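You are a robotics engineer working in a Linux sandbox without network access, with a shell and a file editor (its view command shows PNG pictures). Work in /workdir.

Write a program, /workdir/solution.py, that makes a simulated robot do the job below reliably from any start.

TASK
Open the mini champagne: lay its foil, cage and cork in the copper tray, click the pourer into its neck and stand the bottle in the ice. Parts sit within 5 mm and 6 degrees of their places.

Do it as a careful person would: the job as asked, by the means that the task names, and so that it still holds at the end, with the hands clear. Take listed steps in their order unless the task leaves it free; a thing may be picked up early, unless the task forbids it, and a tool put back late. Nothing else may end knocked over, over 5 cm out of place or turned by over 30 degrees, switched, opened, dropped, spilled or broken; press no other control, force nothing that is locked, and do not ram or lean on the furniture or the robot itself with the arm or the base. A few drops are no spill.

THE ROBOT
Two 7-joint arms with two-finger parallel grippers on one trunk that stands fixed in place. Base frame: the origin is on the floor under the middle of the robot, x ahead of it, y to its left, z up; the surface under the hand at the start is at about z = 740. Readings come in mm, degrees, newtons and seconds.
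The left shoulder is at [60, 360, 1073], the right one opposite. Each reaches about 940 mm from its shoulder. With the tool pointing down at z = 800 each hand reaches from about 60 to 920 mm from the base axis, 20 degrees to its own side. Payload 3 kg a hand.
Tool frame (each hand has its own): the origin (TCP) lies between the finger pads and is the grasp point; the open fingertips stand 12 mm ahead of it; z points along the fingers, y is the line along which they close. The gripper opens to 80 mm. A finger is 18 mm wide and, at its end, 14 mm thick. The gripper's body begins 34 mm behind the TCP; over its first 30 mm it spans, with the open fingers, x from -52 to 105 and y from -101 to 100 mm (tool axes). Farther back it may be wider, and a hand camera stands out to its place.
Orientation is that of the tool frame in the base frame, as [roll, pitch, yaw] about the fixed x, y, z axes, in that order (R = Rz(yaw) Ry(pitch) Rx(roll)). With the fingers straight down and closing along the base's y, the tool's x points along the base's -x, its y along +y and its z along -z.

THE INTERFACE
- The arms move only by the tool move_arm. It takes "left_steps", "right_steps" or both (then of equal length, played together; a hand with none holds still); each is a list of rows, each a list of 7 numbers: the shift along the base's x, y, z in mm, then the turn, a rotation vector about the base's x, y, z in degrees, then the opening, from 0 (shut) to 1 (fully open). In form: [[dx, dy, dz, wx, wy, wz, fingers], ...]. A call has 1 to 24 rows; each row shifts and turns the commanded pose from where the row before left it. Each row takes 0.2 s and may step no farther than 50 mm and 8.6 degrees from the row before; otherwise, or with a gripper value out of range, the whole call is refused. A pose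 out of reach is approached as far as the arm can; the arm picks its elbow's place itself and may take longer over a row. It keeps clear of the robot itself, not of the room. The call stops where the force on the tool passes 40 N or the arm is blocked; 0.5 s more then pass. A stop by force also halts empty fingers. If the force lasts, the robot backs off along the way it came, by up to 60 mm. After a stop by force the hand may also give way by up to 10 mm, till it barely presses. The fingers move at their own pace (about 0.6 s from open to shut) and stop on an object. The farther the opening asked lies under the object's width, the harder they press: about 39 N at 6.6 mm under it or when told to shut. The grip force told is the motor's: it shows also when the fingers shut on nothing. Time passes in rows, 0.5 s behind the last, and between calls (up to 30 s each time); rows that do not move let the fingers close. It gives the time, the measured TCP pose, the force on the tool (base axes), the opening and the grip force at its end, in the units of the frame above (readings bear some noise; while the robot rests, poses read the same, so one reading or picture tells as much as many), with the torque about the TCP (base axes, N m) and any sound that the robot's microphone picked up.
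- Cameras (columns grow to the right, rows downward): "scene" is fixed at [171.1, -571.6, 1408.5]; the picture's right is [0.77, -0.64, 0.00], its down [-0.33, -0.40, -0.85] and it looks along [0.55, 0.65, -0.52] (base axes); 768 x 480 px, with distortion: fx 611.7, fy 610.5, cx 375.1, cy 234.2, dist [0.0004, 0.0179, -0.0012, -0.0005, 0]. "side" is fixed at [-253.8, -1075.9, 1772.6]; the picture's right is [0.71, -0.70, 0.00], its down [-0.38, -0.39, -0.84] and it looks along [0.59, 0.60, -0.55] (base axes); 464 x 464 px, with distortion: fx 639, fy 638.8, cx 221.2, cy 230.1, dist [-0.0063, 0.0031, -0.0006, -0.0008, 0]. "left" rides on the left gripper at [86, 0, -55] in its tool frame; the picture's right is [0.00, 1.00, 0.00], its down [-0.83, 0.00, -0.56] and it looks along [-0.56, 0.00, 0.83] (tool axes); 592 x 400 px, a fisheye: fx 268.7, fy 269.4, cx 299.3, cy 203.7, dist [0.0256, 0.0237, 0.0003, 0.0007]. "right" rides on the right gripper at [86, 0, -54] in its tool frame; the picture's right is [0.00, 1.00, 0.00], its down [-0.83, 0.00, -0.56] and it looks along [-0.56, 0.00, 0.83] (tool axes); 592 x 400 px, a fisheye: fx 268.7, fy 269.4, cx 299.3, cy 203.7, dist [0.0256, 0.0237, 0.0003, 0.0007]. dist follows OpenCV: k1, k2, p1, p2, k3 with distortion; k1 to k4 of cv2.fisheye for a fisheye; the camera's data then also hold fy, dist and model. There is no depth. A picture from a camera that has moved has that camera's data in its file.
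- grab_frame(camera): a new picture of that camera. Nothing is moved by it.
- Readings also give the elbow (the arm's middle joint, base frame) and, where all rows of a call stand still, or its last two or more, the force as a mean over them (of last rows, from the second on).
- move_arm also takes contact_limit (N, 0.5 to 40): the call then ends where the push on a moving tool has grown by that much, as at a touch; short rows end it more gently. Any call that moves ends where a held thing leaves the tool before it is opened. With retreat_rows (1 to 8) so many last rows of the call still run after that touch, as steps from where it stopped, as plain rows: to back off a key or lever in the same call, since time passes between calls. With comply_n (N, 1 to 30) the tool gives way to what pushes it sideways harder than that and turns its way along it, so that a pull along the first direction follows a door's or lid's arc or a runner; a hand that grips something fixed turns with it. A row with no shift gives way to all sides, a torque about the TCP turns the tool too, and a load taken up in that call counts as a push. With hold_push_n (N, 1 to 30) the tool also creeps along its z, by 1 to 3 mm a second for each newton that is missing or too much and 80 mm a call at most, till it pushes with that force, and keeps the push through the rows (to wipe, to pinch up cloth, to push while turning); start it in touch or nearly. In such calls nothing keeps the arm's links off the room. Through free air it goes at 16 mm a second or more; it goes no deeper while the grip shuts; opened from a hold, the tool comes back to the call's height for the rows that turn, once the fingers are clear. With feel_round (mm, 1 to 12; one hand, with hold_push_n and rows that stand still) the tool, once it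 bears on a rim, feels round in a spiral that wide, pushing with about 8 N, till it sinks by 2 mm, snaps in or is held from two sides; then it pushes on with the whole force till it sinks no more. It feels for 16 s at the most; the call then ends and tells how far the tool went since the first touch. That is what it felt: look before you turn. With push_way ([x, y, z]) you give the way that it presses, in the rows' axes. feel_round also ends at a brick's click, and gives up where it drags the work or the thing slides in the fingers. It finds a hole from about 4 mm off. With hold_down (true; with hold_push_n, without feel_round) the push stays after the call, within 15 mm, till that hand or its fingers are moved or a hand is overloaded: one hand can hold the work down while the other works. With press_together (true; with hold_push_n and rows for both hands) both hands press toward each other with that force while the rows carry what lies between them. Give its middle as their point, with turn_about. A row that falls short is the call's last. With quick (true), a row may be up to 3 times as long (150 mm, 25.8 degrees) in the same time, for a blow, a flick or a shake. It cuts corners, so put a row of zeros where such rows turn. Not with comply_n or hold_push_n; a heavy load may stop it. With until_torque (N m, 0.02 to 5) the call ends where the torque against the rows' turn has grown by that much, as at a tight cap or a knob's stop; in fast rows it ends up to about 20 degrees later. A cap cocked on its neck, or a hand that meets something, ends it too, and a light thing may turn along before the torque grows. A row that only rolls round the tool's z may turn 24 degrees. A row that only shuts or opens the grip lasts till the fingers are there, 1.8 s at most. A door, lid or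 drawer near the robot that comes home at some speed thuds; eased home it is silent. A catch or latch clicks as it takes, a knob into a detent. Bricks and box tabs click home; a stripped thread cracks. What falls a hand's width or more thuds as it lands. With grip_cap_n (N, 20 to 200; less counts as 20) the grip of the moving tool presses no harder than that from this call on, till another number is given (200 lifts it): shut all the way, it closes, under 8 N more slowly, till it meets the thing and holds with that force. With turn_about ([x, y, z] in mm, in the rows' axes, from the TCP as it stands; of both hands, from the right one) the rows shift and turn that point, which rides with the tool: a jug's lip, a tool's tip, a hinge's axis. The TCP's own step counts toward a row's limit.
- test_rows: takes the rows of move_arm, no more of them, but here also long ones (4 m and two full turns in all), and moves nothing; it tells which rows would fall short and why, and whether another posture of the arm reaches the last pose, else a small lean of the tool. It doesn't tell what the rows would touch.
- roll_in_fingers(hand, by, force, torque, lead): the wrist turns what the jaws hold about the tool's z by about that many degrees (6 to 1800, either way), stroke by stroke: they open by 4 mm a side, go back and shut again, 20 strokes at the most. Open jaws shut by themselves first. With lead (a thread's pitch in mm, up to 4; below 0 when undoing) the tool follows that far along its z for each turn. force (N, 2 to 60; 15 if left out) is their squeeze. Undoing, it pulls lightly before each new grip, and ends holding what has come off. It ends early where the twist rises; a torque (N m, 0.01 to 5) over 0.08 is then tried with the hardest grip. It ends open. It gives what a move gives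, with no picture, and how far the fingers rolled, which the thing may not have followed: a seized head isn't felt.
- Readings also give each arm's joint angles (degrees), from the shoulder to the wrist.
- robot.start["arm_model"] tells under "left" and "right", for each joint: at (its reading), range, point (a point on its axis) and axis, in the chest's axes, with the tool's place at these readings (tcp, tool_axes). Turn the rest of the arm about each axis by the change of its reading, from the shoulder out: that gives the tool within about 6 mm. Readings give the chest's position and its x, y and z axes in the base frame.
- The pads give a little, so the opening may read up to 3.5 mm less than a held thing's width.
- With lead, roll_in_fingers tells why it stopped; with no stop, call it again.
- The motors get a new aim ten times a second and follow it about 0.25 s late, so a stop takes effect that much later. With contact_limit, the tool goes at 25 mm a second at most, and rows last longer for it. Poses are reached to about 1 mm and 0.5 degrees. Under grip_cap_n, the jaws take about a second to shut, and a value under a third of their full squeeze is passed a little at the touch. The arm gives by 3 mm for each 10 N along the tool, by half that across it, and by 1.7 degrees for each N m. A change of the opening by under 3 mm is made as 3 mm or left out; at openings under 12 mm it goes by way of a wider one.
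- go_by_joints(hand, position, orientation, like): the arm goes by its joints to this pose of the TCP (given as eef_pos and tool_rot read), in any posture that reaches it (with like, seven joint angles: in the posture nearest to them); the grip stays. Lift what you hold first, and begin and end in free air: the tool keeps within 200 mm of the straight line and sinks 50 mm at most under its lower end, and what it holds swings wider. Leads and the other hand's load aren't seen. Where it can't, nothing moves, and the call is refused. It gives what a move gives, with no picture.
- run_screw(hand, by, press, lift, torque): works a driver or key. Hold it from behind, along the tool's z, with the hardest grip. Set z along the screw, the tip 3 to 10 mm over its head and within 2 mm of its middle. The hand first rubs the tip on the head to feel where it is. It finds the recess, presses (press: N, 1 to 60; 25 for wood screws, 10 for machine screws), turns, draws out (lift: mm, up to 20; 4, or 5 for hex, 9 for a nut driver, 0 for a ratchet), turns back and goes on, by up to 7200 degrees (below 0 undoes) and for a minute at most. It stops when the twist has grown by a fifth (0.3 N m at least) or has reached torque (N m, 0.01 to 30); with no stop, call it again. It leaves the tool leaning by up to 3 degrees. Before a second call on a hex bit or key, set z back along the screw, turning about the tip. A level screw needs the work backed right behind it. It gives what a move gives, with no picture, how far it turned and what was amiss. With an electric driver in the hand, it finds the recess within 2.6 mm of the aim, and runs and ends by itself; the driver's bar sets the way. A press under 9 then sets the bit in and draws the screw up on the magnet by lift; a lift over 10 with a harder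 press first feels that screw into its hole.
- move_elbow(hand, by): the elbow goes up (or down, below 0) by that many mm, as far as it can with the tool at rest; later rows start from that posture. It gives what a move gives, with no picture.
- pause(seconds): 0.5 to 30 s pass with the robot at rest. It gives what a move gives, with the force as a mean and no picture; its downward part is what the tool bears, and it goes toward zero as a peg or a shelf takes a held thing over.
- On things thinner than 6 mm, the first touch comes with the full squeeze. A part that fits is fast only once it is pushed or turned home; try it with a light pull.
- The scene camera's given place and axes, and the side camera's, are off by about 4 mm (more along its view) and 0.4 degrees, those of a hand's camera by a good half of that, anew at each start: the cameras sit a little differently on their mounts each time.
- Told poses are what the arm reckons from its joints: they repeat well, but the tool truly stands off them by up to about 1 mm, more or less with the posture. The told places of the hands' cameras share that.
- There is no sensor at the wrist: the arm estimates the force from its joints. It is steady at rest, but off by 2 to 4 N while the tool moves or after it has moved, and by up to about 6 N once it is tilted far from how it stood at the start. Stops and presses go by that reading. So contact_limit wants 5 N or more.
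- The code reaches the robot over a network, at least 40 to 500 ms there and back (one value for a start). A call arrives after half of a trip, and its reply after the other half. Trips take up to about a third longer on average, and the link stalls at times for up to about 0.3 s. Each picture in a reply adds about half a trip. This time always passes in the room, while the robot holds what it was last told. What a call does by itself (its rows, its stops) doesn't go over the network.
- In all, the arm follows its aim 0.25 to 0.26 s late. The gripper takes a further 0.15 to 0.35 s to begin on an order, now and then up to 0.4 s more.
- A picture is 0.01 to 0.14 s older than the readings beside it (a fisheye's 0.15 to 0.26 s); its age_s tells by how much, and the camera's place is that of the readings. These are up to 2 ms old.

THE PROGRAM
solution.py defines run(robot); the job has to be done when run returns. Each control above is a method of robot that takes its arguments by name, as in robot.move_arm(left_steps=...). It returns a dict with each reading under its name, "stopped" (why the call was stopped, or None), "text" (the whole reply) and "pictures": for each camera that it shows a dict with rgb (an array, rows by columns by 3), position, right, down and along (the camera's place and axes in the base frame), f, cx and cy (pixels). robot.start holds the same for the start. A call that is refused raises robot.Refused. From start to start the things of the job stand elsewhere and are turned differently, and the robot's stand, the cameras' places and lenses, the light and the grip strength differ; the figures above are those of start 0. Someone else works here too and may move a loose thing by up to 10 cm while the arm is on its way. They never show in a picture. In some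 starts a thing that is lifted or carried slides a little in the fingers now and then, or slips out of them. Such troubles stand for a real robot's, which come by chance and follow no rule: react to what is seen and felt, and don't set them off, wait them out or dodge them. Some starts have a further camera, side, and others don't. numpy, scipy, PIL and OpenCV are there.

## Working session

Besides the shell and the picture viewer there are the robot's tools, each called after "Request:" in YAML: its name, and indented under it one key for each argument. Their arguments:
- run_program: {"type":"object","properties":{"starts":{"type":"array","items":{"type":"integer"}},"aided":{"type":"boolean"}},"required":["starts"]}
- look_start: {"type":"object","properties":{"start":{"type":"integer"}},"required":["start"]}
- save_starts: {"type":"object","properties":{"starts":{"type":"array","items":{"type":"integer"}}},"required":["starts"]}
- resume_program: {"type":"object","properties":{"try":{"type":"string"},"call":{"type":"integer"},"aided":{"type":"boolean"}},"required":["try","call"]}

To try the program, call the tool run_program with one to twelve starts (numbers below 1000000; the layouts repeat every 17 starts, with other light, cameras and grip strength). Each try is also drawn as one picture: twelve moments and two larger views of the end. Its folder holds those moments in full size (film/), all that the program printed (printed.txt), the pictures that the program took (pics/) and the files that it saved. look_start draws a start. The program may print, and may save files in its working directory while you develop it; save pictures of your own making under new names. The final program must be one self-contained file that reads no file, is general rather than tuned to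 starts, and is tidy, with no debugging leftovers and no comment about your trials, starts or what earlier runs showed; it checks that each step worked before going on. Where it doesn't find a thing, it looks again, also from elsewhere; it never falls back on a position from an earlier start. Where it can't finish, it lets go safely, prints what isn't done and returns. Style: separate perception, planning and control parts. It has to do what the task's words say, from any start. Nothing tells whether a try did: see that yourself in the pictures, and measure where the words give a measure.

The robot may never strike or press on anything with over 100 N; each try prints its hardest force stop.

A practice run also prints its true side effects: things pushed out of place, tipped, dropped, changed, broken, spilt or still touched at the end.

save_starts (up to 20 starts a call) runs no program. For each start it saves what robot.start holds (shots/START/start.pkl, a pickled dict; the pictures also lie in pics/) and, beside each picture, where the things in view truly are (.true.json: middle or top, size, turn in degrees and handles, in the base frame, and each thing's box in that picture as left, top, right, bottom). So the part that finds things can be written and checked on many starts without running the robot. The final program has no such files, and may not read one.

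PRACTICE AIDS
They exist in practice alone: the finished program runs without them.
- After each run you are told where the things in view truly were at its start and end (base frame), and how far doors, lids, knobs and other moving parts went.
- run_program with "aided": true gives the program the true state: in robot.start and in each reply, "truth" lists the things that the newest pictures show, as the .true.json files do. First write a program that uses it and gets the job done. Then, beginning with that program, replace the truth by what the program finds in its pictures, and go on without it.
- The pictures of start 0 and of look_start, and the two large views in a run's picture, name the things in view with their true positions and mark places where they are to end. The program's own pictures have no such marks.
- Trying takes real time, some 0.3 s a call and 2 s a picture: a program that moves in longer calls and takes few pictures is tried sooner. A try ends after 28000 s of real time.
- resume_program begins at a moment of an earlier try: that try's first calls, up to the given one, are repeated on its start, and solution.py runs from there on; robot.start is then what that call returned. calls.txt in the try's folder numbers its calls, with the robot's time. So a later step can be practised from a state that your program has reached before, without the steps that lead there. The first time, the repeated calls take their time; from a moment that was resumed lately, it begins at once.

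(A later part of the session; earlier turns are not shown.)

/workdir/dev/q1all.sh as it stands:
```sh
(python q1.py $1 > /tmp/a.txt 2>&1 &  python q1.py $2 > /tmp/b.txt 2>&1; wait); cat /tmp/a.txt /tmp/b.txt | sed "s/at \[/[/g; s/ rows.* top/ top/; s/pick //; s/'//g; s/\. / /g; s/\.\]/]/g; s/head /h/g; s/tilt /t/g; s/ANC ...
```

```bash
cd /workdir && cat src/f_job.py; cat dev/tail.py dev/ed.py lg.sh q1all.sh
```

```text
# ======================================================================================
# The job
# ======================================================================================

MOST_MOVES = 10     # for one thing, with all regrips and second tries
WELL_PLACED, STILL_PLACED, IN_THE_WELL = 3.2, 4.2, 12.0     # the well in the ice centres the bottle by itself
SURVEY_POINTS = np.array([(x, y, TABLE) for x, y in ((650, 0), (400, -50), (650, -300), (650, 220), (850, -100), (400, -330), (400, 200))])
PARKED = Pose((540, -390, 1080), hand_frame(35, 0))


def persevere(step, tries=3):
    """Runs a step, again after a setback."""
    for _ in range(tries - 1):
        try:
            return step()
        except Setback as setback:
            print(f'Trying again, since {setback}.')
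    return step()


class Job:
    """The left hand holds the bottle; the right hand fetches and places everything."""

    def __init__(self, robot):
        self.rig, self.scene = Rig(robot), Scene()
        self.left, self.right = Hand(self.rig, 'left'), Hand(self.rig, 'right')
        self.slips = Counter()

    def steps(self):
        return [('find the bottle, the pourer and the tray', self.survey),
                ('bring the tray within reach', self.draw_tray_near),
                ('take hold of the bottle', self.hold_bottle),
                ('lay the foil in the tray', lambda: self.lay(FOIL)),
                ('lay the cage in the tray', lambda: self.lay(CAGE)),
                ('lay the cork in the tray', lambda: self.lay(CORK)),
                ('click the pourer into the neck', self.fit_pourer),
                ('see that the parts are still in place', self.review_parts),
                ('stand the bottle in the ice', self.chill_bottle),
                ('check the finished tray', self.review_parts),
                ('move the hands clear', self.park)]

    # Getting about

    def other(self, hand):
        return self.right if hand is self.left else self.left

    def planner(self, hand, *without):
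        return Planner(hand.arm, self.scene.solids(*without) + self.other(hand).solids(), self.scene.poses)

    def spots(self, hand, thing):
        return staging_spots(self.scene, thing, hand.tool.at if hand.load else self.scene.pose(thing).at,
                             hand.arm.shoulder, self.planner(hand, thing).solids)

    def travel(self, hand, posture):
        for leg in self.planner(hand).journey(hand.joints, posture, hand.opening):
            if isinstance(leg, list):
                hand.move(leg)
            else:
                hand.swing(leg)

    def park(self):
        self.travel(self.right, self.right.arm.solve(PARKED[None])[0][0])

    def withdraw(self, hand):
        """Takes an empty hand as far from where it is as a plain move can."""
        paths = [path for path, _ in self.planner(hand).ways_out(hand.joints, hand.opening) if path]
        hand.move(max(paths, key=lambda path: np.linalg.norm(path[-1].at - hand.tool.at), default=[]))

    # Looking

    def look(self, hand):
        return hand.look().behind(self.other(hand).solids())

    def spot(self, thing, view):
        """Whether the view shows the thing, at its known place or anywhere else."""
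        return (thing in self.scene.poses and self.scene.confirm(thing, view)) or self.scene.find(thing, [view])

    def search(self, thing, focus=None):
        """Looks for a thing from one place after another, first round where it was last seen. Returns the view that shows it."""
        nearby = [(self.scene.poses[thing].at + 40 * UP if focus is None else focus, 290)] * 3 if thing in self.scene.poses else []
        eyes = []
        for target, distance in nearby + [(point, 450) for point in SURVEY_POINTS]:
            try:
                self.travel(self.right, self.planner(self.right).lookout(target, distance, eyes))
            except NoWay:
                continue
            view = self.look(self.right)
            eyes.append(view.eye)
            found = self.spot(thing, view)
            if TRAY in self.scene.poses:
                self.scene.map_table(view)
            if found:
                return view
        raise NoWay(f'the {thing.name} is nowhere to be seen')

    def locate(self, thing, view):
        if not self.spot(thing, view):
            self.search(thing)

    def survey(self):
        for hand in (self.left, self.right):
            hand.calibrate()
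        views = [self.look(self.left), self.look(self.right)]
        self.park()
        views.append(self.look(self.right))
        for thing in (TRAY, LEAFLET, STAND, BOTTLE):
            if not self.scene.find(thing, views):
                self.search(thing)
        for view in views:
            self.scene.map_table(view)

    # Picking and placing

    def approach(self, hand, thing, plan):
        """Brings the hand before a thing, and returns the transfer that `plan` makes for where it is seen from there."""
        for _ in range(4):
            transfer, expected = plan(), self.scene.pose(thing)
            if transfer is None:
                raise NoWay(f'there is no way to take the {thing.name}')
            hand.open(transfer.load.grip.opening)
            self.travel(hand, transfer.posture)
            self.locate(self.scene.whole(thing), self.look(hand))
            pick = self.scene.pose(thing) @ transfer.load.held.inverse()
            if self.scene.pose(thing).near(expected, 5, 8) and hand.tool.near(backed(pick, transfer.load.grip.standoff), 25, 12):
                return replace(transfer, pick=pick)
        raise Setback(f'the {thing.name} is not where it was seen before')

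    def pick_up(self, hand, thing, transfer):
        load, grip = transfer.load, transfer.load.grip
        hand.settle(backed(transfer.pick, grip.standoff))
        if not hand.feel_to(transfer.pick):
            hand.close(grip.squeezes[min(self.slips[thing], len(grip.squeezes) - 1)])
        gripped = hand.holding and -4.5 < hand.width - width_across(load.shape, load.held.inverse().at[2]) < 2.5
        if not (gripped and hand.lift(grip.lift)):
            hand.open(grip.opening)
            hand.move_to(backed(transfer.pick, grip.standoff), 12)
            raise Setback(f'the {thing.name} did not come along with the fingers')
        hand.load = replace(load, base=self.scene.bases.get(thing))
        self.scene.take(thing)

    def check_load(self, hand, goal):
        """Looks at how the load sits in the fingers, and at what it is to be put on."""
        view, load = self.look(hand), hand.load
        if not hand.holding:
            raise Setback(f'the {load.shape.name} has slipped out of the fingers')
        seen = self.scene.in_hand(load.shape, load.held, hand.tool, view)
        if seen is not None and not seen.near(load.held, 60, 60):
            load.held = seen
        if goal.anchor and not self.spot(goal.anchor, view.behind(load.solids(hand.tool))):
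            raise Setback(f'the {goal.anchor.name} is out of sight')

    def carry(self, hand, goal):
        """Brings the load to above its goal, and returns the tool's pose for letting it go."""
        for _ in range(4):
            place, path = self.planner(hand).delivery(hand.joints, hand.tool, hand.load, goal)
            hand.move(path)
            self.check_load(hand, goal)
            release = self.scene.poses.get(goal.anchor, Pose()) @ place @ hand.load.held.inverse()
            if hand.tool.near(release.shifted(goal.rise * UP), 6, 5):
                hand.settle(release.shifted(goal.rise * UP))
                return release
        raise Setback(f'the {hand.load.shape.name} does not come to rest above its place')

    def let_go(self, hand, thing):
        load = hand.load
        self.scene.put(thing, self.scene.settled(load.shape, hand.tool @ load.held))
        hand.open(load.grip.opening)
        hand.back_off(load.grip.standoff)

    def put_down(self, hand, thing, release):
        hand.set_down(release)
        self.let_go(hand, thing)
        self.locate(thing, self.look(hand))

    def recover(self, hand, thing):
        """After a setback: lifts a load that is still held clear, or looks for one that is lost."""
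        if hand.holding:
            hand.feel_to(hand.tool.shifted(15 * UP))
        elif hand.load:
            base = hand.load.base
            self.slips[thing] += 1
            self.let_go(hand, thing)
            view = self.look(hand)
            if base and self.scene.is_seated(thing, base, view):
                self.scene.seat(thing, base)
            else:
                self.locate(thing, view)

    def handle(self, hand, thing, goals, plan, finish):
        """Takes a thing to its goal, with regrips and second tries, until `finish` reports that it is in place."""
        hops = 0
        for _ in range(MOST_MOVES):
            try:
                if not hand.load:
                    goal = goals(hops)
                    transfer = self.approach(hand, thing, lambda: plan(goal))
                    aim = transfer.goal
                    self.pick_up(hand, thing, transfer)
                try:
                    release = self.carry(hand, aim)
                except NoWay:
                    aim = rest_goal(hand.load.shape, self.spots(hand, thing))
                    release = self.carry(hand, aim)
                hops += 1
                if aim is not goal:
                    self.put_down(hand, thing, release)
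                elif finish(release):
                    return
            except Setback as setback:
                print(f'Trying again, since {setback}.')
                self.recover(hand, thing)
        raise NoWay(f'the {thing.name} does not get to its place')

    def fetch(self, thing, goals, finish):
        def plan(goal):
            return plan_transfer(self.planner(self.right, thing), self.scene.shape(thing), self.scene.pose(thing),
                                 GRIPS[thing], goal, self.spots(self.right, thing))

        self.handle(self.right, thing, goals, plan, finish)

    def slide_tray(self, transfer, place):
        """Slides the tray over the table by its bucket."""
        hand, held = self.right, transfer.load.held
        hand.settle(backed(transfer.pick, 40))
        if not hand.feel_to(transfer.pick):
            hand.close(WALL_GRIP.squeezes[0])
        if hand.holding:
            hand.follow(sweep(hand.tool, place @ held.inverse(), shift=4, angle=2))
            self.scene.put(TRAY, self.scene.settled(TRAY, hand.tool @ held))
        hand.open(WALL_GRIP.opening)
        hand.back_off(WALL_GRIP.standoff)
        self.locate(TRAY, self.look(hand))

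    # The steps

    def draw_tray_near(self):
        hand, scene = self.right, self.scene
        place = tray_in_reach(scene, hand.arm)
        for _ in range(4):
            expected = scene.pose(TRAY)
            if place is None or expected.near(place, 4, 3):
                break
            transfer = self.approach(hand, TRAY, lambda: self.planner(hand, TRAY).tow(scene.pose(TRAY), place))
            if scene.pose(TRAY).near(expected, 12, 6):
                self.slide_tray(transfer, place)
            else:
                place = tray_in_reach(scene, hand.arm)
        self.park()

    def hold_bottle(self):
        def plan(goal):
            return self.planner(self.left, BOTTLE).transfer(self.scene.shape(BOTTLE), self.scene.pose(BOTTLE), BODY_GRIP, goal)

        def finish(release):
            self.left.set_down(release)
            self.scene.put(BOTTLE, self.scene.settled(BOTTLE, self.left.tool @ self.left.load.held))
            return True

        self.handle(self.left, BOTTLE, lambda _: work_goal(self.scene, self.right.arm.shoulder), plan, finish)

    def lay(self, thing):
        def finish(release):
            self.put_down(self.right, thing, release)
            return self.scene.misplacement(thing) < (IN_THE_WELL if thing is BOTTLE else WELL_PLACED)

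        self.fetch(thing, lambda hops: tray_goal(thing, keep_yaw=thing in (CAGE, BOTTLE) and hops < 4), finish)

    def fit_pourer(self):
        def finish(release):
            if self.right.feel_to(release.shifted(22 * UP)):
                raise Setback('the pourer met something on its way down')
            self.right.feel_to(release.shifted(UP), 1.5, 5)
            if self.right.tool.at[2] > release.at[2] + 8:
                self.right.feel_round()
            if self.right.tool.at[2] > release.at[2] + 14 or not self.right.press_home():
                raise Setback('the pourer did not click')
            self.let_go(self.right, POURER)
            self.scene.seat(POURER, BOTTLE)
            return True

        self.fetch(POURER, lambda _: NECK_GOAL, finish)

    def review_parts(self):
        for _ in range(3):
            view = self.search(TRAY, (self.scene.pose(TRAY) @ IN_TRAY[FOIL]).at)
            for part in PARTS:
                if self.scene.in_sight(part, view):
                    self.locate(part, view)
                else:
                    self.search(part)
            astray = [part for part in PARTS if self.scene.misplacement(part) > STILL_PLACED]
            for part in astray:
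                self.lay(part)
            if not astray:
                return

    def chill_bottle(self):
        if self.left.load:
            self.let_go(self.left, BOTTLE)
            self.withdraw(self.left)
        self.search(BOTTLE)
        self.lay(BOTTLE)

    def give_up(self):
        """Stands whatever is held on the table, and moves the hands clear."""
        for hand in (self.right, self.left):
            with suppress(NoWay, Setback):
                if hand.holding and hand is self.right:
                    hand.set_down(self.carry(hand, rest_goal(hand.load.shape, self.spots(hand, hand.load.shape))))
            with suppress(NoWay, Setback):
                if hand.holding:
                    hand.feel_to(hand.tool.shifted(UP * (TABLE - hand.tool.at[2])), 2)
                    grip = hand.load.grip
                    hand.open(grip.opening)
                    hand.back_off(grip.standoff)
                self.withdraw(hand)


def run(robot):
    job = Job(robot)
    steps = job.steps()
    for index, (_, step) in enumerate(steps):
        try:
            persevere(step)
        except (NoWay, Setback) as trouble:
            job.give_up()
            print(f'Stopped, since {trouble}. Not done: {"; ".join(name for name, _ in steps[index:])}.')
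            return
    print('The job is done.')


# ---- dev tail (not part of the final program)
import time as _t, pickle as _pk, traceback as _tb
np.set_printoptions(precision=1, suppress=True, linewidth=200)
_NAMES = {'chiller tray': 'tray', 'mini champagne bottle': 'bottle', 'gold foil': 'foil', 'wire cage': 'cage', 'small cork': 'cork', 'copper pourer': 'pourer', 'bottle leaflet': 'leaflet'}
_S = dict(n=0, pics=0, truth={}, job=None, t0=_t.process_time(), log=open('log.txt', 'w'), snaps=[])
def _log(*a):
    print(*a, file=_S['log'], flush=True)
def _desc(t):
    h = bearing(t.axes[:, 1]) - 90
    return f"{t.at} h{wrap(h):.0f} t{np.degrees(np.arctan2(t.z @ towards(h), -t.z[2])):.0f} l{np.degrees(np.arcsin(t.axes[2, 1])):.0f}"
def _truth(r):
    for t in r.get('truth') or []:
        _S['truth'][_NAMES.get(t['name'], t['name'])] = t
_S['last'] = {}
def _watch(r):
    job = _S['job']
    for t in r.get('truth') or []:
        n = _NAMES.get(t['name'], t['name']); c = np.array(t['centre'], float)
        hands = [h for h in (job.left, job.right) if h.load and h.load.shape.name == n and h.holding]
        if hands: key = (hands[0].side, id(hands[0].load)); v = hands[0].tool.local(c)
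        else: key = None; v = c
        old = _S['last'].get(n)
        if old and old[0] == key and np.linalg.norm(v - old[1]) < 2: continue
        if old and old[0] == key: _log(f"    !! {n} {'SLID in ' + key[0] if key else 'MOVED'} by {v - old[1]} now {c} yaw {t.get('yaw')} tilt {t.get('tilt')}")
        _S['last'][n] = key, v
_call = Rig.call
def _c(self, control, **a):
    _S['n'] += 1
    try: r = _call(self, control, **a)
    except Setback as e: _log('  REFUSED', control, e); raise
    _watch(self.reading)
    if control != 'pause':
        side = a.get('hand') or ('left' if 'left_steps' in a else 'right'); R = self.reading; h = getattr(_S['job'], side)
        opts = {k: v for k, v in a.items() if k not in ('left_steps', 'right_steps', 'hand', 'position', 'orientation', 'like', 'push_way')}
        _log(f"  #{_S['n']} {R['time']:.0f}s {side[0]} {'J' if 'hand' in a else len(a[side + '_steps'])} {opts or ''} {_desc(h.tool)} F{h.read('force')} w{h.width} q{h.joints.round().astype(int)}",
             f"dq{np.abs(h.joints - a['like']).max():.0f}" if 'like' in a else '', r or '', *[l for l in R['text'].splitlines() if l.startswith('heard')])
    return r
Rig.call = _c
def _p(self, camera):
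    self.call('pause', seconds=0.5); _S['n'] += 1; _S['pics'] += 1
    r = self.robot.grab_frame(camera=camera); _S['truth'] = {}; _truth(r); job = _S['job']; h = getattr(job, camera); sc = job.scene
    _log(f"  #{_S['n']} picture {_S['pics']} {camera}")
    def P(p): return (np.array(p.at), np.array(p.axes))
    _S['snaps'].append(dict(n=_S['n'], side=camera, reading={k: v for k, v in self.reading.items() if k != 'pictures'}, mount=P(h.mount_error), truth=dict(_S['truth']),
        poses={k.name: P(v) for k, v in sc.poses.items()}, bases={k.name: v.name for k, v in sc.bases.items()}, bare=sc.bare.astype(np.int8),
        load=h.load and (h.load.shape.name, P(h.load.held)), picture={k: v for k, v in r['pictures'][camera].items()}))
    return r['pictures'][camera]
Rig.picture = _p
def _err(thing, pose):
    t = _S['truth'].get('pourer' if thing is STAND else thing.name)
    if not t or thing is LEAFLET: return ''
    mid = pose.at if thing in (TRAY, STAND) else pose.at + pose.z * {'bottle': 190}.get(thing.name, getattr(thing, 'length', 0)) / 2
    return f"ERR {mid - t['centre']} yaw {wrap(pose.yaw - t['yaw']):.1f} tilt {angle_between(pose.z, UP):.1f}/{t.get('tilt')}"
def _wrap(cls, name, show):
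    f = getattr(cls, name)
    def g(self, *a, **k):
        t = _t.process_time()
        try: r = f(self, *a, **k)
        except (NoWay, Setback) as e: _log(f'    {name} raised {e!r} ({_t.process_time() - t:.1f}s)'); raise
        _log(f'    {name}', show(self, r, *a), f'({_t.process_time() - t:.1f}s)'); return r
    setattr(cls, name, g)
def _seen(s, r, thing, *a): return f"{thing.name} {r} " + (f"{s.poses[thing].at} y{s.poses[thing].yaw:.1f} z{s.poses[thing].z} {_err(thing, s.poses[thing])}" if r else '')
_wrap(Scene, 'confirm', _seen); _wrap(Scene, 'find', _seen)
_wrap(Scene, 'in_hand', lambda s, r, shape, held, tool, v: f"{shape.name} " + ('None' if r is None else f"{held.step_to(r)} {_err(shape, tool @ r)}"))
_wrap(Scene, 'misplacement', lambda s, r, thing: f'{thing.name} {r:.1f}')
_wrap(Job, 'approach', lambda s, r, hand, thing, plan: f"{thing.name} cost {r.cost:.1f} pick {_desc(r.pick)} anchor {r.goal and r.goal.anchor and r.goal.anchor.name}")
_wrap(Job, 'carry', lambda s, r, *a: _desc(r))
_wrap(Planner, 'journey', lambda s, r, *a: [len(l) if isinstance(l, list) else 'J' for l in r])
_wrap(Planner, 'delivery', lambda s, r, *a: len(r[1]))
_init = Job.__init__
def _i(self, robot): _S['job'] = self; _init(self, robot); _truth(robot.start)
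Job.__init__ = _i
_run = run
def run(robot):
    try: _run(robot)
    except Exception: _log(_tb.format_exc()); print(_tb.format_exc()[-900:])
    _pk.dump(dict(snaps=_S['snaps'], start={k: v for k, v in robot.start.items() if k != 'pictures'}), open('snaps.pkl', 'wb'))
    print(f"calls {_S['n']} pictures {_S['pics']} cpu {_t.process_time() - _S['t0']:.0f}s time {_S['job'].rig.reading['time']:.0f}s")
def sub(f,a,b,n=1):
    s=open(f).read(); assert s.count(a)>=1,(f,a); open(f,'w').write(s.replace(a,b) if n==0 else s.replace(a,b,n))
def cut(f,a,b,new):
    s=open(f).read(); i=s.index(a); j=s.index(b,i) if b else len(s); open(f,'w').write(s[:i]+new+s[j:])
A,K,S,P,C,J=['/workdir/src/'+n+'.py' for n in ('a_base','b_kit','c_see','d_plan','e_control','f_job')]
#!/bin/bash
# lg.sh RUN [from_line] : condensed log without plain moves
f=$(ls -d /workdir/runs/$1* | head -1)/log.txt
tail -n +${2:-1} $f | grep -v "picture\|journey \[\|delivery [0-9]" | grep -v "^  #.*\] *$" | grep -v "^  #.*dq[0-9] *$" | sed 's/ z\[[^]]*\]//; s/array//g; s/; the commanded pose.*one//; s/ q\[[^]]*\]//; s/(.\..s)$//; s/the force on the tool changed by as much as was asked/touch/; s/  */ /g' | cut -c1-170cat: q1all.sh: No such file or directory
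```

```bash
cd /workdir && sed -n '1,330p' src/c_see.py
```

```text
# ======================================================================================
# Perception
# ======================================================================================

PAINTS = ('copper', 'cork', 'gold', 'foil', 'red', 'ice', 'glass', 'dark', 'light', 'busy', 'label')
LENS_FIELD = 60.0       # half the angle of the lens's picture circle
RING = towards(np.arange(0.0, 360.0, 7.5))
HEADINGS = np.arange(0.0, 360.0, 10.0)
CELL = 10.0
AREA_X, AREA_Y = np.arange(150, 1100, CELL), np.arange(-700, 550, CELL)
AREA = lattice(AREA_X, AREA_Y, [TABLE])      # the part of the table's plane that the arms could reach


def ramp(value, zero, one):
    return np.clip((value - zero) / (one - zero), 0, 1)


def blurred(image, sigma):
    return cv2.GaussianBlur(image, (0, 0), sigma)


def sort_colours(image):
    """How well each pixel of a white-balanced picture matches each paint."""
    hue, saturation, value = cv2.split(cv2.cvtColor(blurred(image, 0.7), cv2.COLOR_RGB2HSV))

    def tint(middle, width, least):
        return ramp(np.abs(wrap(hue - middle)), 1.25 * width, 0.75 * width) * ramp(saturation, 0.6 * least, 1.2 * least)

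    level = np.log(value + 0.02)
    dark = ramp(level, np.log(0.45), np.log(0.17))
    busy = ramp(blurred(np.abs(level - blurred(level, 2)), 4), 0.012, 0.035)
    label = tint(38, 16, 0.12) * ramp(saturation, 0.45, 0.35) * (1 - dark)
    cork = tint(28, 7, 0.32)
    gold = np.maximum(tint(44, 9, 0.3), 0.5 * cork)     # where gold mirrors copper it looks like cork
    foil = np.maximum(gold, tint(31, 11, 0.36))
    glass = np.maximum(tint(120, 45, 0.09), 0.7 * dark)
    return np.dstack([tint(11, 10, 0.24), cork, gold, foil, tint(356, 10, 0.45), tint(208, 18, 0.1) * (1 - dark), glass, dark,
                      ramp(level, np.log(0.35), np.log(0.9)), busy, label])


class View:
    """A picture from a hand's fisheye camera. `blockers` are the solids that may hide things in it."""

    def __init__(self, picture, mount_error=Pose(), blockers=()):
        axes = np.array([picture[key] for key in ('right', 'down', 'along')], float).T
        self.pose = Pose(picture['position'], Rotation.from_matrix(axes).as_matrix()) @ mount_error
        self.eye = self.pose.at
        self.focal = np.array([picture['f'], picture['fy']])
        self.centre = np.array([picture['cx'], picture['cy']])
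        self.angles = np.linspace(0, np.pi, 1000)
        self.spans = self.angles * np.polyval([*picture['dist'][3::-1], 1], np.minimum(self.angles, 1.3) ** 2)
        image = np.asarray(picture['rgb'], np.float32) / 255
        self.size = np.array(image.shape[1::-1])
        middling = image[::4, ::4][np.abs(image[::4, ::4].mean(-1) - 0.55) < 0.33]
        self.image = image / np.median(middling / middling.mean(-1, keepdims=True), axis=0)
        self.paints = sort_colours(self.image)
        # One ray for each block of 4 x 4 pixels, and how far the camera sees along it.
        blocks = (np.dstack(np.meshgrid(*[np.arange(1.5, n + 1, 4) for n in self.size], indexing='ij')) - self.centre) / self.focal
        angle = np.interp(np.linalg.norm(blocks, axis=-1, keepdims=True), self.spans, self.angles)
        self.rays = np.dstack([unit(blocks) * np.sin(angle), np.cos(angle)]) @ self.pose.axes.T
        self.sight = np.where(np.degrees(angle[..., 0]) < LENS_FIELD, np.inf, 0)
        self.sight = self.behind(blockers).sight

    def behind(self, solids, blank=False):
        """This view with more solids in the way; with `blank`, their pixels show nothing at any distance."""
        view = copy(self)
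        view.sight = self.sight.copy()
        for solid in solids:
            way, size = solid.pose.at - self.eye, np.linalg.norm(solid.half) + solid.pad
            aimed = (self.rays @ way > np.sqrt(max(way @ way - size * size, 0))) | (way @ way < size * size)
            entry = solid.entry(self.eye, self.rays[aimed])
            view.sight[aimed] = np.minimum(view.sight[aimed], np.where(blank & np.isfinite(entry), 0, entry))
        return view

    def project(self, points):
        local = self.pose.local(points)
        off = np.hypot(local[..., 0], local[..., 1]) + 1e-9
        span = np.interp(np.arctan2(off, local[..., 2]), self.angles, self.spans)
        return local[..., :2] * (span / off)[..., None] * self.focal + self.centre

    def index(self, pixels):
        return np.moveaxis(np.clip(np.rint(pixels), 0, self.size - 1).astype(int), -1, 0)

    def shows(self, points, pixels):
        u, v = self.index(pixels)
        inside = (np.minimum(u, v) > 2) & (u < self.size[0] - 3) & (v < self.size[1] - 3)
        return inside & (np.linalg.norm(points - self.eye, axis=-1) < self.sight[u // 4, v // 4])

    def paint(self, pixels, paints):
        u, v = self.index(pixels)
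        return self.paints[v, u, paints]

    def read(self, points, paints):
        """The match with the paints at these points (zero if hidden), and which points are in sight."""
        pixels = self.project(points)
        shown = self.shows(points, pixels)
        return self.paint(pixels, paints) * shown, shown

    def colours(self, pixels):
        return cv2.remap(self.image, pixels.astype(np.float32), None, cv2.INTER_LINEAR, borderMode=cv2.BORDER_REPLICATE)


class Appearance:
    """What a thing looks like.

    `probes` gives points that should show their paint (marked 1) and points that should not (0);
    `outline` gives points on its edges, with the edge's direction, the outward direction and the paint.
    """

    def match(self, poses, views):
        """From 0 to 1: how well the views show the thing at each of these poses."""
        sums = np.zeros((2, len(poses), 2))
        for view in views:
            points, paints, wanted = self.probes(poses, view.eye)
            sums += np.array(view.read(points, paints)) @ np.stack([wanted / wanted.sum(), (1 - wanted) / (1 - wanted).sum()], 1)
        inside, outside = (sums[0] / np.maximum(sums[1], (0.5, 0.2))).T
        return inside - outside

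    def share_shown(self, pose, view):
        points, paints, wanted = self.probes(pose[None], view.eye)
        return view.read(points, paints)[1][0, wanted > 0].mean()

    def search(self, poses, views, step, swing=0.0):
        """The best matching pose near any of the given ones, and its match."""
        poses = poses[np.argsort(-self.match(poses, views))[:12]]
        moves = lattice((0, -1, 1), (0, -1, 1), (0, -1, 1) if swing else (0,))
        for scale in (0.6, 0.4, 0.25, 0.15):
            pivots = poses.place(self.pivot[None])
            near = Pose(pivots + moves * (step, step, 0) * scale, about(UP, moves[:, 2] * swing * scale))
            near = near @ poses[:, None].shifted(-pivots)
            values = self.match(near.flat(), views).reshape(len(poses), -1)
            poses = near[np.arange(len(poses)), values.argmax(1)]
        return poses[values.max(1).argmax()], values.max()

    def fit(self, pose, views, spread, frame=np.eye(3), blurs=(5, 2.5, 1.2, 0.8)):
        """The pose whose outline lies on the edges in the views, and the share of it that found an edge.

        `spread` tells how far the pose may be off, in shifts along and turns about the axes of `frame`.
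        """
        pivot = pose.place(self.pivot[None])[0]
        stiffness, change = np.asarray(spread, float) ** -2, np.zeros(6)

        def posed(by):
            return Pose(pivot + by[..., :3] @ frame.T, turn(by[..., 3:] @ frame.T)) @ pose.shifted(-pivot)

        for blur in blurs:
            offsets = np.arange(-3 * blur - 4, 3 * blur + 4.1, 0.5)
            variants = posed(change + np.vstack([np.zeros(6), 0.1 * np.eye(6)]))
            slopes, strength = map(np.concatenate, zip(*[self.edges(variants, view, offsets, blur) for view in views]))
            step = np.zeros(6)
            for _ in range(12):
                weights = strength * np.exp(-0.5 * ((offsets - (slopes @ step)[:, None]) / blur) ** 2)
                mass = weights.sum(1)
                trust, aim = mass / (mass + 0.6), weights @ offsets / (mass + 1e-9)
                pull = slopes.T * trust / (blur * blur * max(len(mass) / 60, 1))
                step = np.linalg.solve(pull @ slopes + np.diag(stiffness), pull @ aim - stiffness * change)
            change += step
        return posed(change), np.sum(mass > 0.3) / max(len(mass), 20)

    def edges(self, variants, view, offsets, blur):
        """For each outline point: how the variants move it, and the edge strength across it."""
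        points, along, outward, paints = self.outline(variants[0], view.eye)
        places = variants[0].place(points)
        pixels = view.project(places)
        shown = view.shows(places, pixels)
        if not shown.any():
            return np.zeros((0, 6)), np.zeros((0, len(offsets)))
        points, along, outward, paints, pixels = (a[shown] for a in (points, along, outward, paints, pixels))
        ahead, aside = (view.project(variants[0].place(points + 0.2 * way)) - pixels for way in (along, outward))
        across = unit(ahead)[:, ::-1] * (1, -1)
        across *= np.sign(np.sum(across * aside, 1, keepdims=True))
        slopes = np.sum((view.project(variants[1:].place(points)) - pixels) * across, -1).T / 0.1
        profile = pixels[:, None] + offsets[:, None] * across[:, None]
        contrast = np.linalg.norm(gaussian_filter1d(view.colours(profile), max(1.4, blur / 1.5), axis=1, order=1), axis=2)
        inner, outer = (view.paint(profile + side * across[:, None], paints[:, None]) for side in (-2.2, 2.2))
        strength = contrast * ramp(inner - outer, 0.05, 0.45)
        return slopes, (strength / (strength.max(1, keepdims=True) + 0.005)) ** 2


def spread_over(weights, count):
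    """Flat indices of so many cells of a grid, spread over it as the weights say."""
    rows = np.cumsum(weights.sum(1) + 1e-9)
    rows = np.searchsorted(rows / rows[-1], (np.arange(count) + 0.5) / count)
    columns = np.cumsum(weights[rows] + 1e-9, axis=1)
    shares = (np.arange(1, count + 1) * 0.618) % 1
    return rows * weights.shape[1] + np.argmax(columns > shares[:, None] * columns[:, -1:], axis=1)


class RoundAppearance(Appearance):
    """A turned shape, of which only the part above the height `above` counts."""
    INSIDE, OUTSIDE = 48, 30

    def __init__(self, shape, above=0.0):
        self.shape, self.above = shape, above
        self.pivot = UP * (above + shape.length) / 2
        self.paints = np.array([PAINTS.index(paint) if paint else -1 for paint in shape.paints])

    def paint_at(self, heights):
        return self.paints[np.searchsorted(self.shape.heights, heights) - 1]

    def solid_at(self, points, margin=0.0):
        radii = np.interp(points[..., 2], self.shape.heights, self.shape.radii, 0, 0)
        return (self.paint_at(points[..., 2]) >= 0) & (level_distance(points, 0) < radii - margin)

    @cache
    def marks_from(self, slant, distance):
        """Points on the shape and just beside it, with their paints, as seen from this far off its axis."""
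        cell, reach = max(1.0, self.shape.length / 80), self.shape.length / 2 + self.shape.radius
        grid = [np.arange(-half, half, cell) for half in (1.2 * reach, 1.5 * self.shape.radius + 6, reach)]
        points = lattice(*grid).reshape(*map(len, grid), 3)[:, :, ::-1]
        points[..., :2] *= 1 - points[..., 2:] / distance
        points = points @ about(EY, slant).T + self.pivot
        solid = self.solid_at(points)
        covered = solid.any(-1)
        beyond, nearest = distance_transform_edt(~covered, return_indices=True)
        depth = solid.argmax(-1)[tuple(nearest)]
        marks = np.take_along_axis(points, depth[..., None, None], 2)[:, :, 0]
        heights = marks[tuple(nearest)][..., 2]
        paints = self.paint_at(heights)
        # Shiny surfaces, and glass most of all, show their own colour only where they face the camera.
        facing = 1 / np.hypot(1, np.hypot(*np.gradient(blurred(depth.astype(float), 1))))
        telling = facing * np.where(np.isin(paints, [PAINTS.index('glass'), PAINTS.index('dark')]), 0.4, 1)
        zones = ((telling * (distance_transform_edt(covered) * cell > 2.5), self.INSIDE),
                 (np.abs(beyond * cell - 4.5) < cell, self.OUTSIDE))
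        chosen = np.concatenate([spread_over(weights * (heights > self.above), count) for weights, count in zones])
        return marks.reshape(-1, 3)[chosen], paints.ravel()[chosen]

    def probes(self, poses, eye):
        sight = eye - poses.place(self.pivot[None])[:, 0]
        side = unit(np.cross(poses.z, sight))
        facing = Pose(poses.at, np.stack([np.cross(side, poses.z), side, poses.z], -1))
        slants = 10 * np.rint(angle_between(poses.z, unit(sight)) / 10)
        lengths = np.clip(np.rint(2 * np.linalg.norm(sight, axis=1) / self.shape.length) / 2, 1, 3)
        kinds, kind = np.unique(np.stack([slants, lengths * self.shape.length], 1), axis=0, return_inverse=True)
        marks, paints = map(np.array, zip(*[self.marks_from(*each) for each in kinds]))
        return facing.place(marks[kind]), paints[kind], np.repeat([1.0, 0.0], (self.INSIDE, self.OUTSIDE))

    def outline(self, pose, eye):
        eye, shape = pose.local(eye), self.shape
        heights = np.concatenate([[0], shape.heights, [shape.length]])
        radii = np.concatenate([[0], shape.radii, [0]])
        paints = np.concatenate([self.paints[:1], self.paints[:-1], self.paints[-2:-1]])
        out, up = unit(np.stack([np.diff(heights), -np.diff(radii)], 1)).T
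        limit = (out * radii[:-1] + up * (heights[:-1] - eye[2]))
        facing = np.outer(out, RING @ eye) > limit[:, None]
        edges = []
        for i in np.flatnonzero(paints >= 0):
            ends = [(radii[j], heights[j]) for j in (i, i + 1)]
            slant = np.subtract(*ends[::-1])
            if abs(limit[i]) < out[i] * np.hypot(*eye[:2]):
                spread = np.degrees(np.arccos(limit[i] / (out[i] * np.hypot(*eye[:2]))))
                count = int(np.linalg.norm(slant) // 2) + 1
                for way in towards(bearing(eye) + np.array([-spread, spread])):
                    for radius, height in ends[0] + np.outer((np.arange(count) + 0.5) / count, slant):
                        edges.append((way * radius + UP * height, unit(way * slant[0] + UP * slant[1]), way * out[i] + UP * up[i], paints[i]))
            for (radius, height), other, sign in zip(ends, (i - 1, i + 1), (-1, 1)):
                if radius:
                    away = unit(sign * slant)
                    for way in RING[facing[i] & (~facing[other] | (paints[other] != paints[i]))][::2 if radius < 16 else 1]:
                        edges.append((way * radius + UP * height, np.cross(UP, way), way * away[0] + UP * away[1], paints[i]))
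        points, along, outward, paints = map(np.array, zip(*edges))
        sights = points + unit(eye - points) * np.linspace(2, 1.2 * shape.length, 40)[:, None, None]
        keep = ~self.solid_at(sights, 0.3).any(0) & (points[:, 2] >= self.above)
        return points[keep], along[keep], outward[keep], paints[keep]


def edge(start, end, outward, paint, spacing):
    """Rows of point, direction, outward direction and paint along a straight edge."""
    start, end = np.array(start, float), np.array(end, float)
    count = max(int(np.linalg.norm(end - start) / spacing), 1)
    return [(start + (end - start) * (i + 0.5) / count, unit(end - start), np.array(outward, float), PAINTS.index(paint))
            for i in range(count)]


class EdgedAppearance(Appearance):
    """A thing whose edges are the same from wherever it is seen."""

    def __init__(self, edges, pivot, margin, extra=()):
        self.edges_, self.pivot = tuple(map(np.array, zip(*edges))), np.array(pivot, float)
        self.marks = [(point + side * margin * outward, paint, side < 0)
                      for point, _, outward, paint in edges[::3] for side in (-1, 1)] + list(extra)

    def probes(self, poses, eye):
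        points, paints, wanted = map(np.array, zip(*self.marks))
        return poses.place(points), paints, 1.0 * wanted

    def outline(self, pose, eye):
        return self.edges_


def pad_appearance(mount):
    """The dark pads of the fully open fingers, in the tool's frame."""
    edges = []
    for side in (1, -1):
        for start, end, outward in (((8.8, 42, 9.9), (8.8, 48.6, 9.9), UP), ((8.8, 49.6, 8.9), (8.8, 49.6, -3.6), EY),
                                    ((6.8, 48.6, -5.2), (-7.8, 48.6, -5.2), EY), ((-8.8, 47.6, -5.2), (-8.8, 41.5, -5.2), -UP)):
            edges += edge(*np.array([start, end, outward]) * (1, side, 1), 'dark', 0.8)
    return EdgedAppearance(edges, mount, 1.0)


def calibrate_camera(picture, tool):
    """How a hand's camera sits off its told place, from where it sees the hand's own pads."""
    view = View(picture)
    pads = pad_appearance(tool.local(view.eye))
    guesses = tool @ Pose(lattice(*[np.arange(-8.0, 8.1)] * 3))
    seen, _ = pads.fit(guesses[pads.match(guesses, [view]).argmax()], [view], (3, 3, 3, 0.2, 0.2, 0.2), tool.axes, (2, 1.2, 0.8))
    return view.pose.inverse() @ tool @ seen.inverse() @ view.pose


class TrayAppearance(Appearance):
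    """The tray's rim and the bucket's lip: of each, the outer and the inner side's section (outward, up)."""
    pivot = np.array([TRAY.bucket_x, 0, 0])
    rim = [(-2.4, 2), (0.2, 17.5), (0.1, 20.3)], [(-3, 19.5), (-7.8, 4.5)]
    lip = [(62.8, 96.4)], [(59.4, 96)]

    def __init__(self):
        corners = np.repeat(np.array([(1, 1), (-1, 1), (-1, -1), (1, -1)]) * (TRAY.half - TRAY.corner), 4, axis=0)
        angles = (np.arange(4)[:, None] * 90 + np.arange(0, 91, 30)).ravel()
        track = [(*corner, 0, angle) for corner, angle in zip(corners, angles)]
        for a, b, angle in zip(corners[3::4], np.roll(corners, -4, 0)[::4], angles[3::4]):
            track += [(*point, 0, angle) for point in np.linspace(a, b, int(np.linalg.norm(b - a) / 7))[1:-1]]
        self.normals = towards(np.array(track)[:, 3])
        self.track = np.array(track)[:, :3] + TRAY.corner * self.normals
        marks = {('ice', 1): self.pivot + 46 * RING[::4] + 88 * UP, ('ice', 0): self.pivot + 74 * RING[::6] + 96 * UP,
                 ('dark', 1): lattice((30, 70, 110), (-52, 0, 52), (TRAY.floor,)),
                 ('copper', 1): (self.track - 2 * self.normals + 12 * UP)[::4],
                 ('dark', 0): (self.track + 20 * self.normals)[1::8], ('copper', 0): (self.track + 12 * self.normals + 9 * UP)[::8]}
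        self.marks = [(point, PAINTS.index(paint), wanted) for (paint, wanted), points in marks.items() for point in points]

    probes = EdgedAppearance.probes
```

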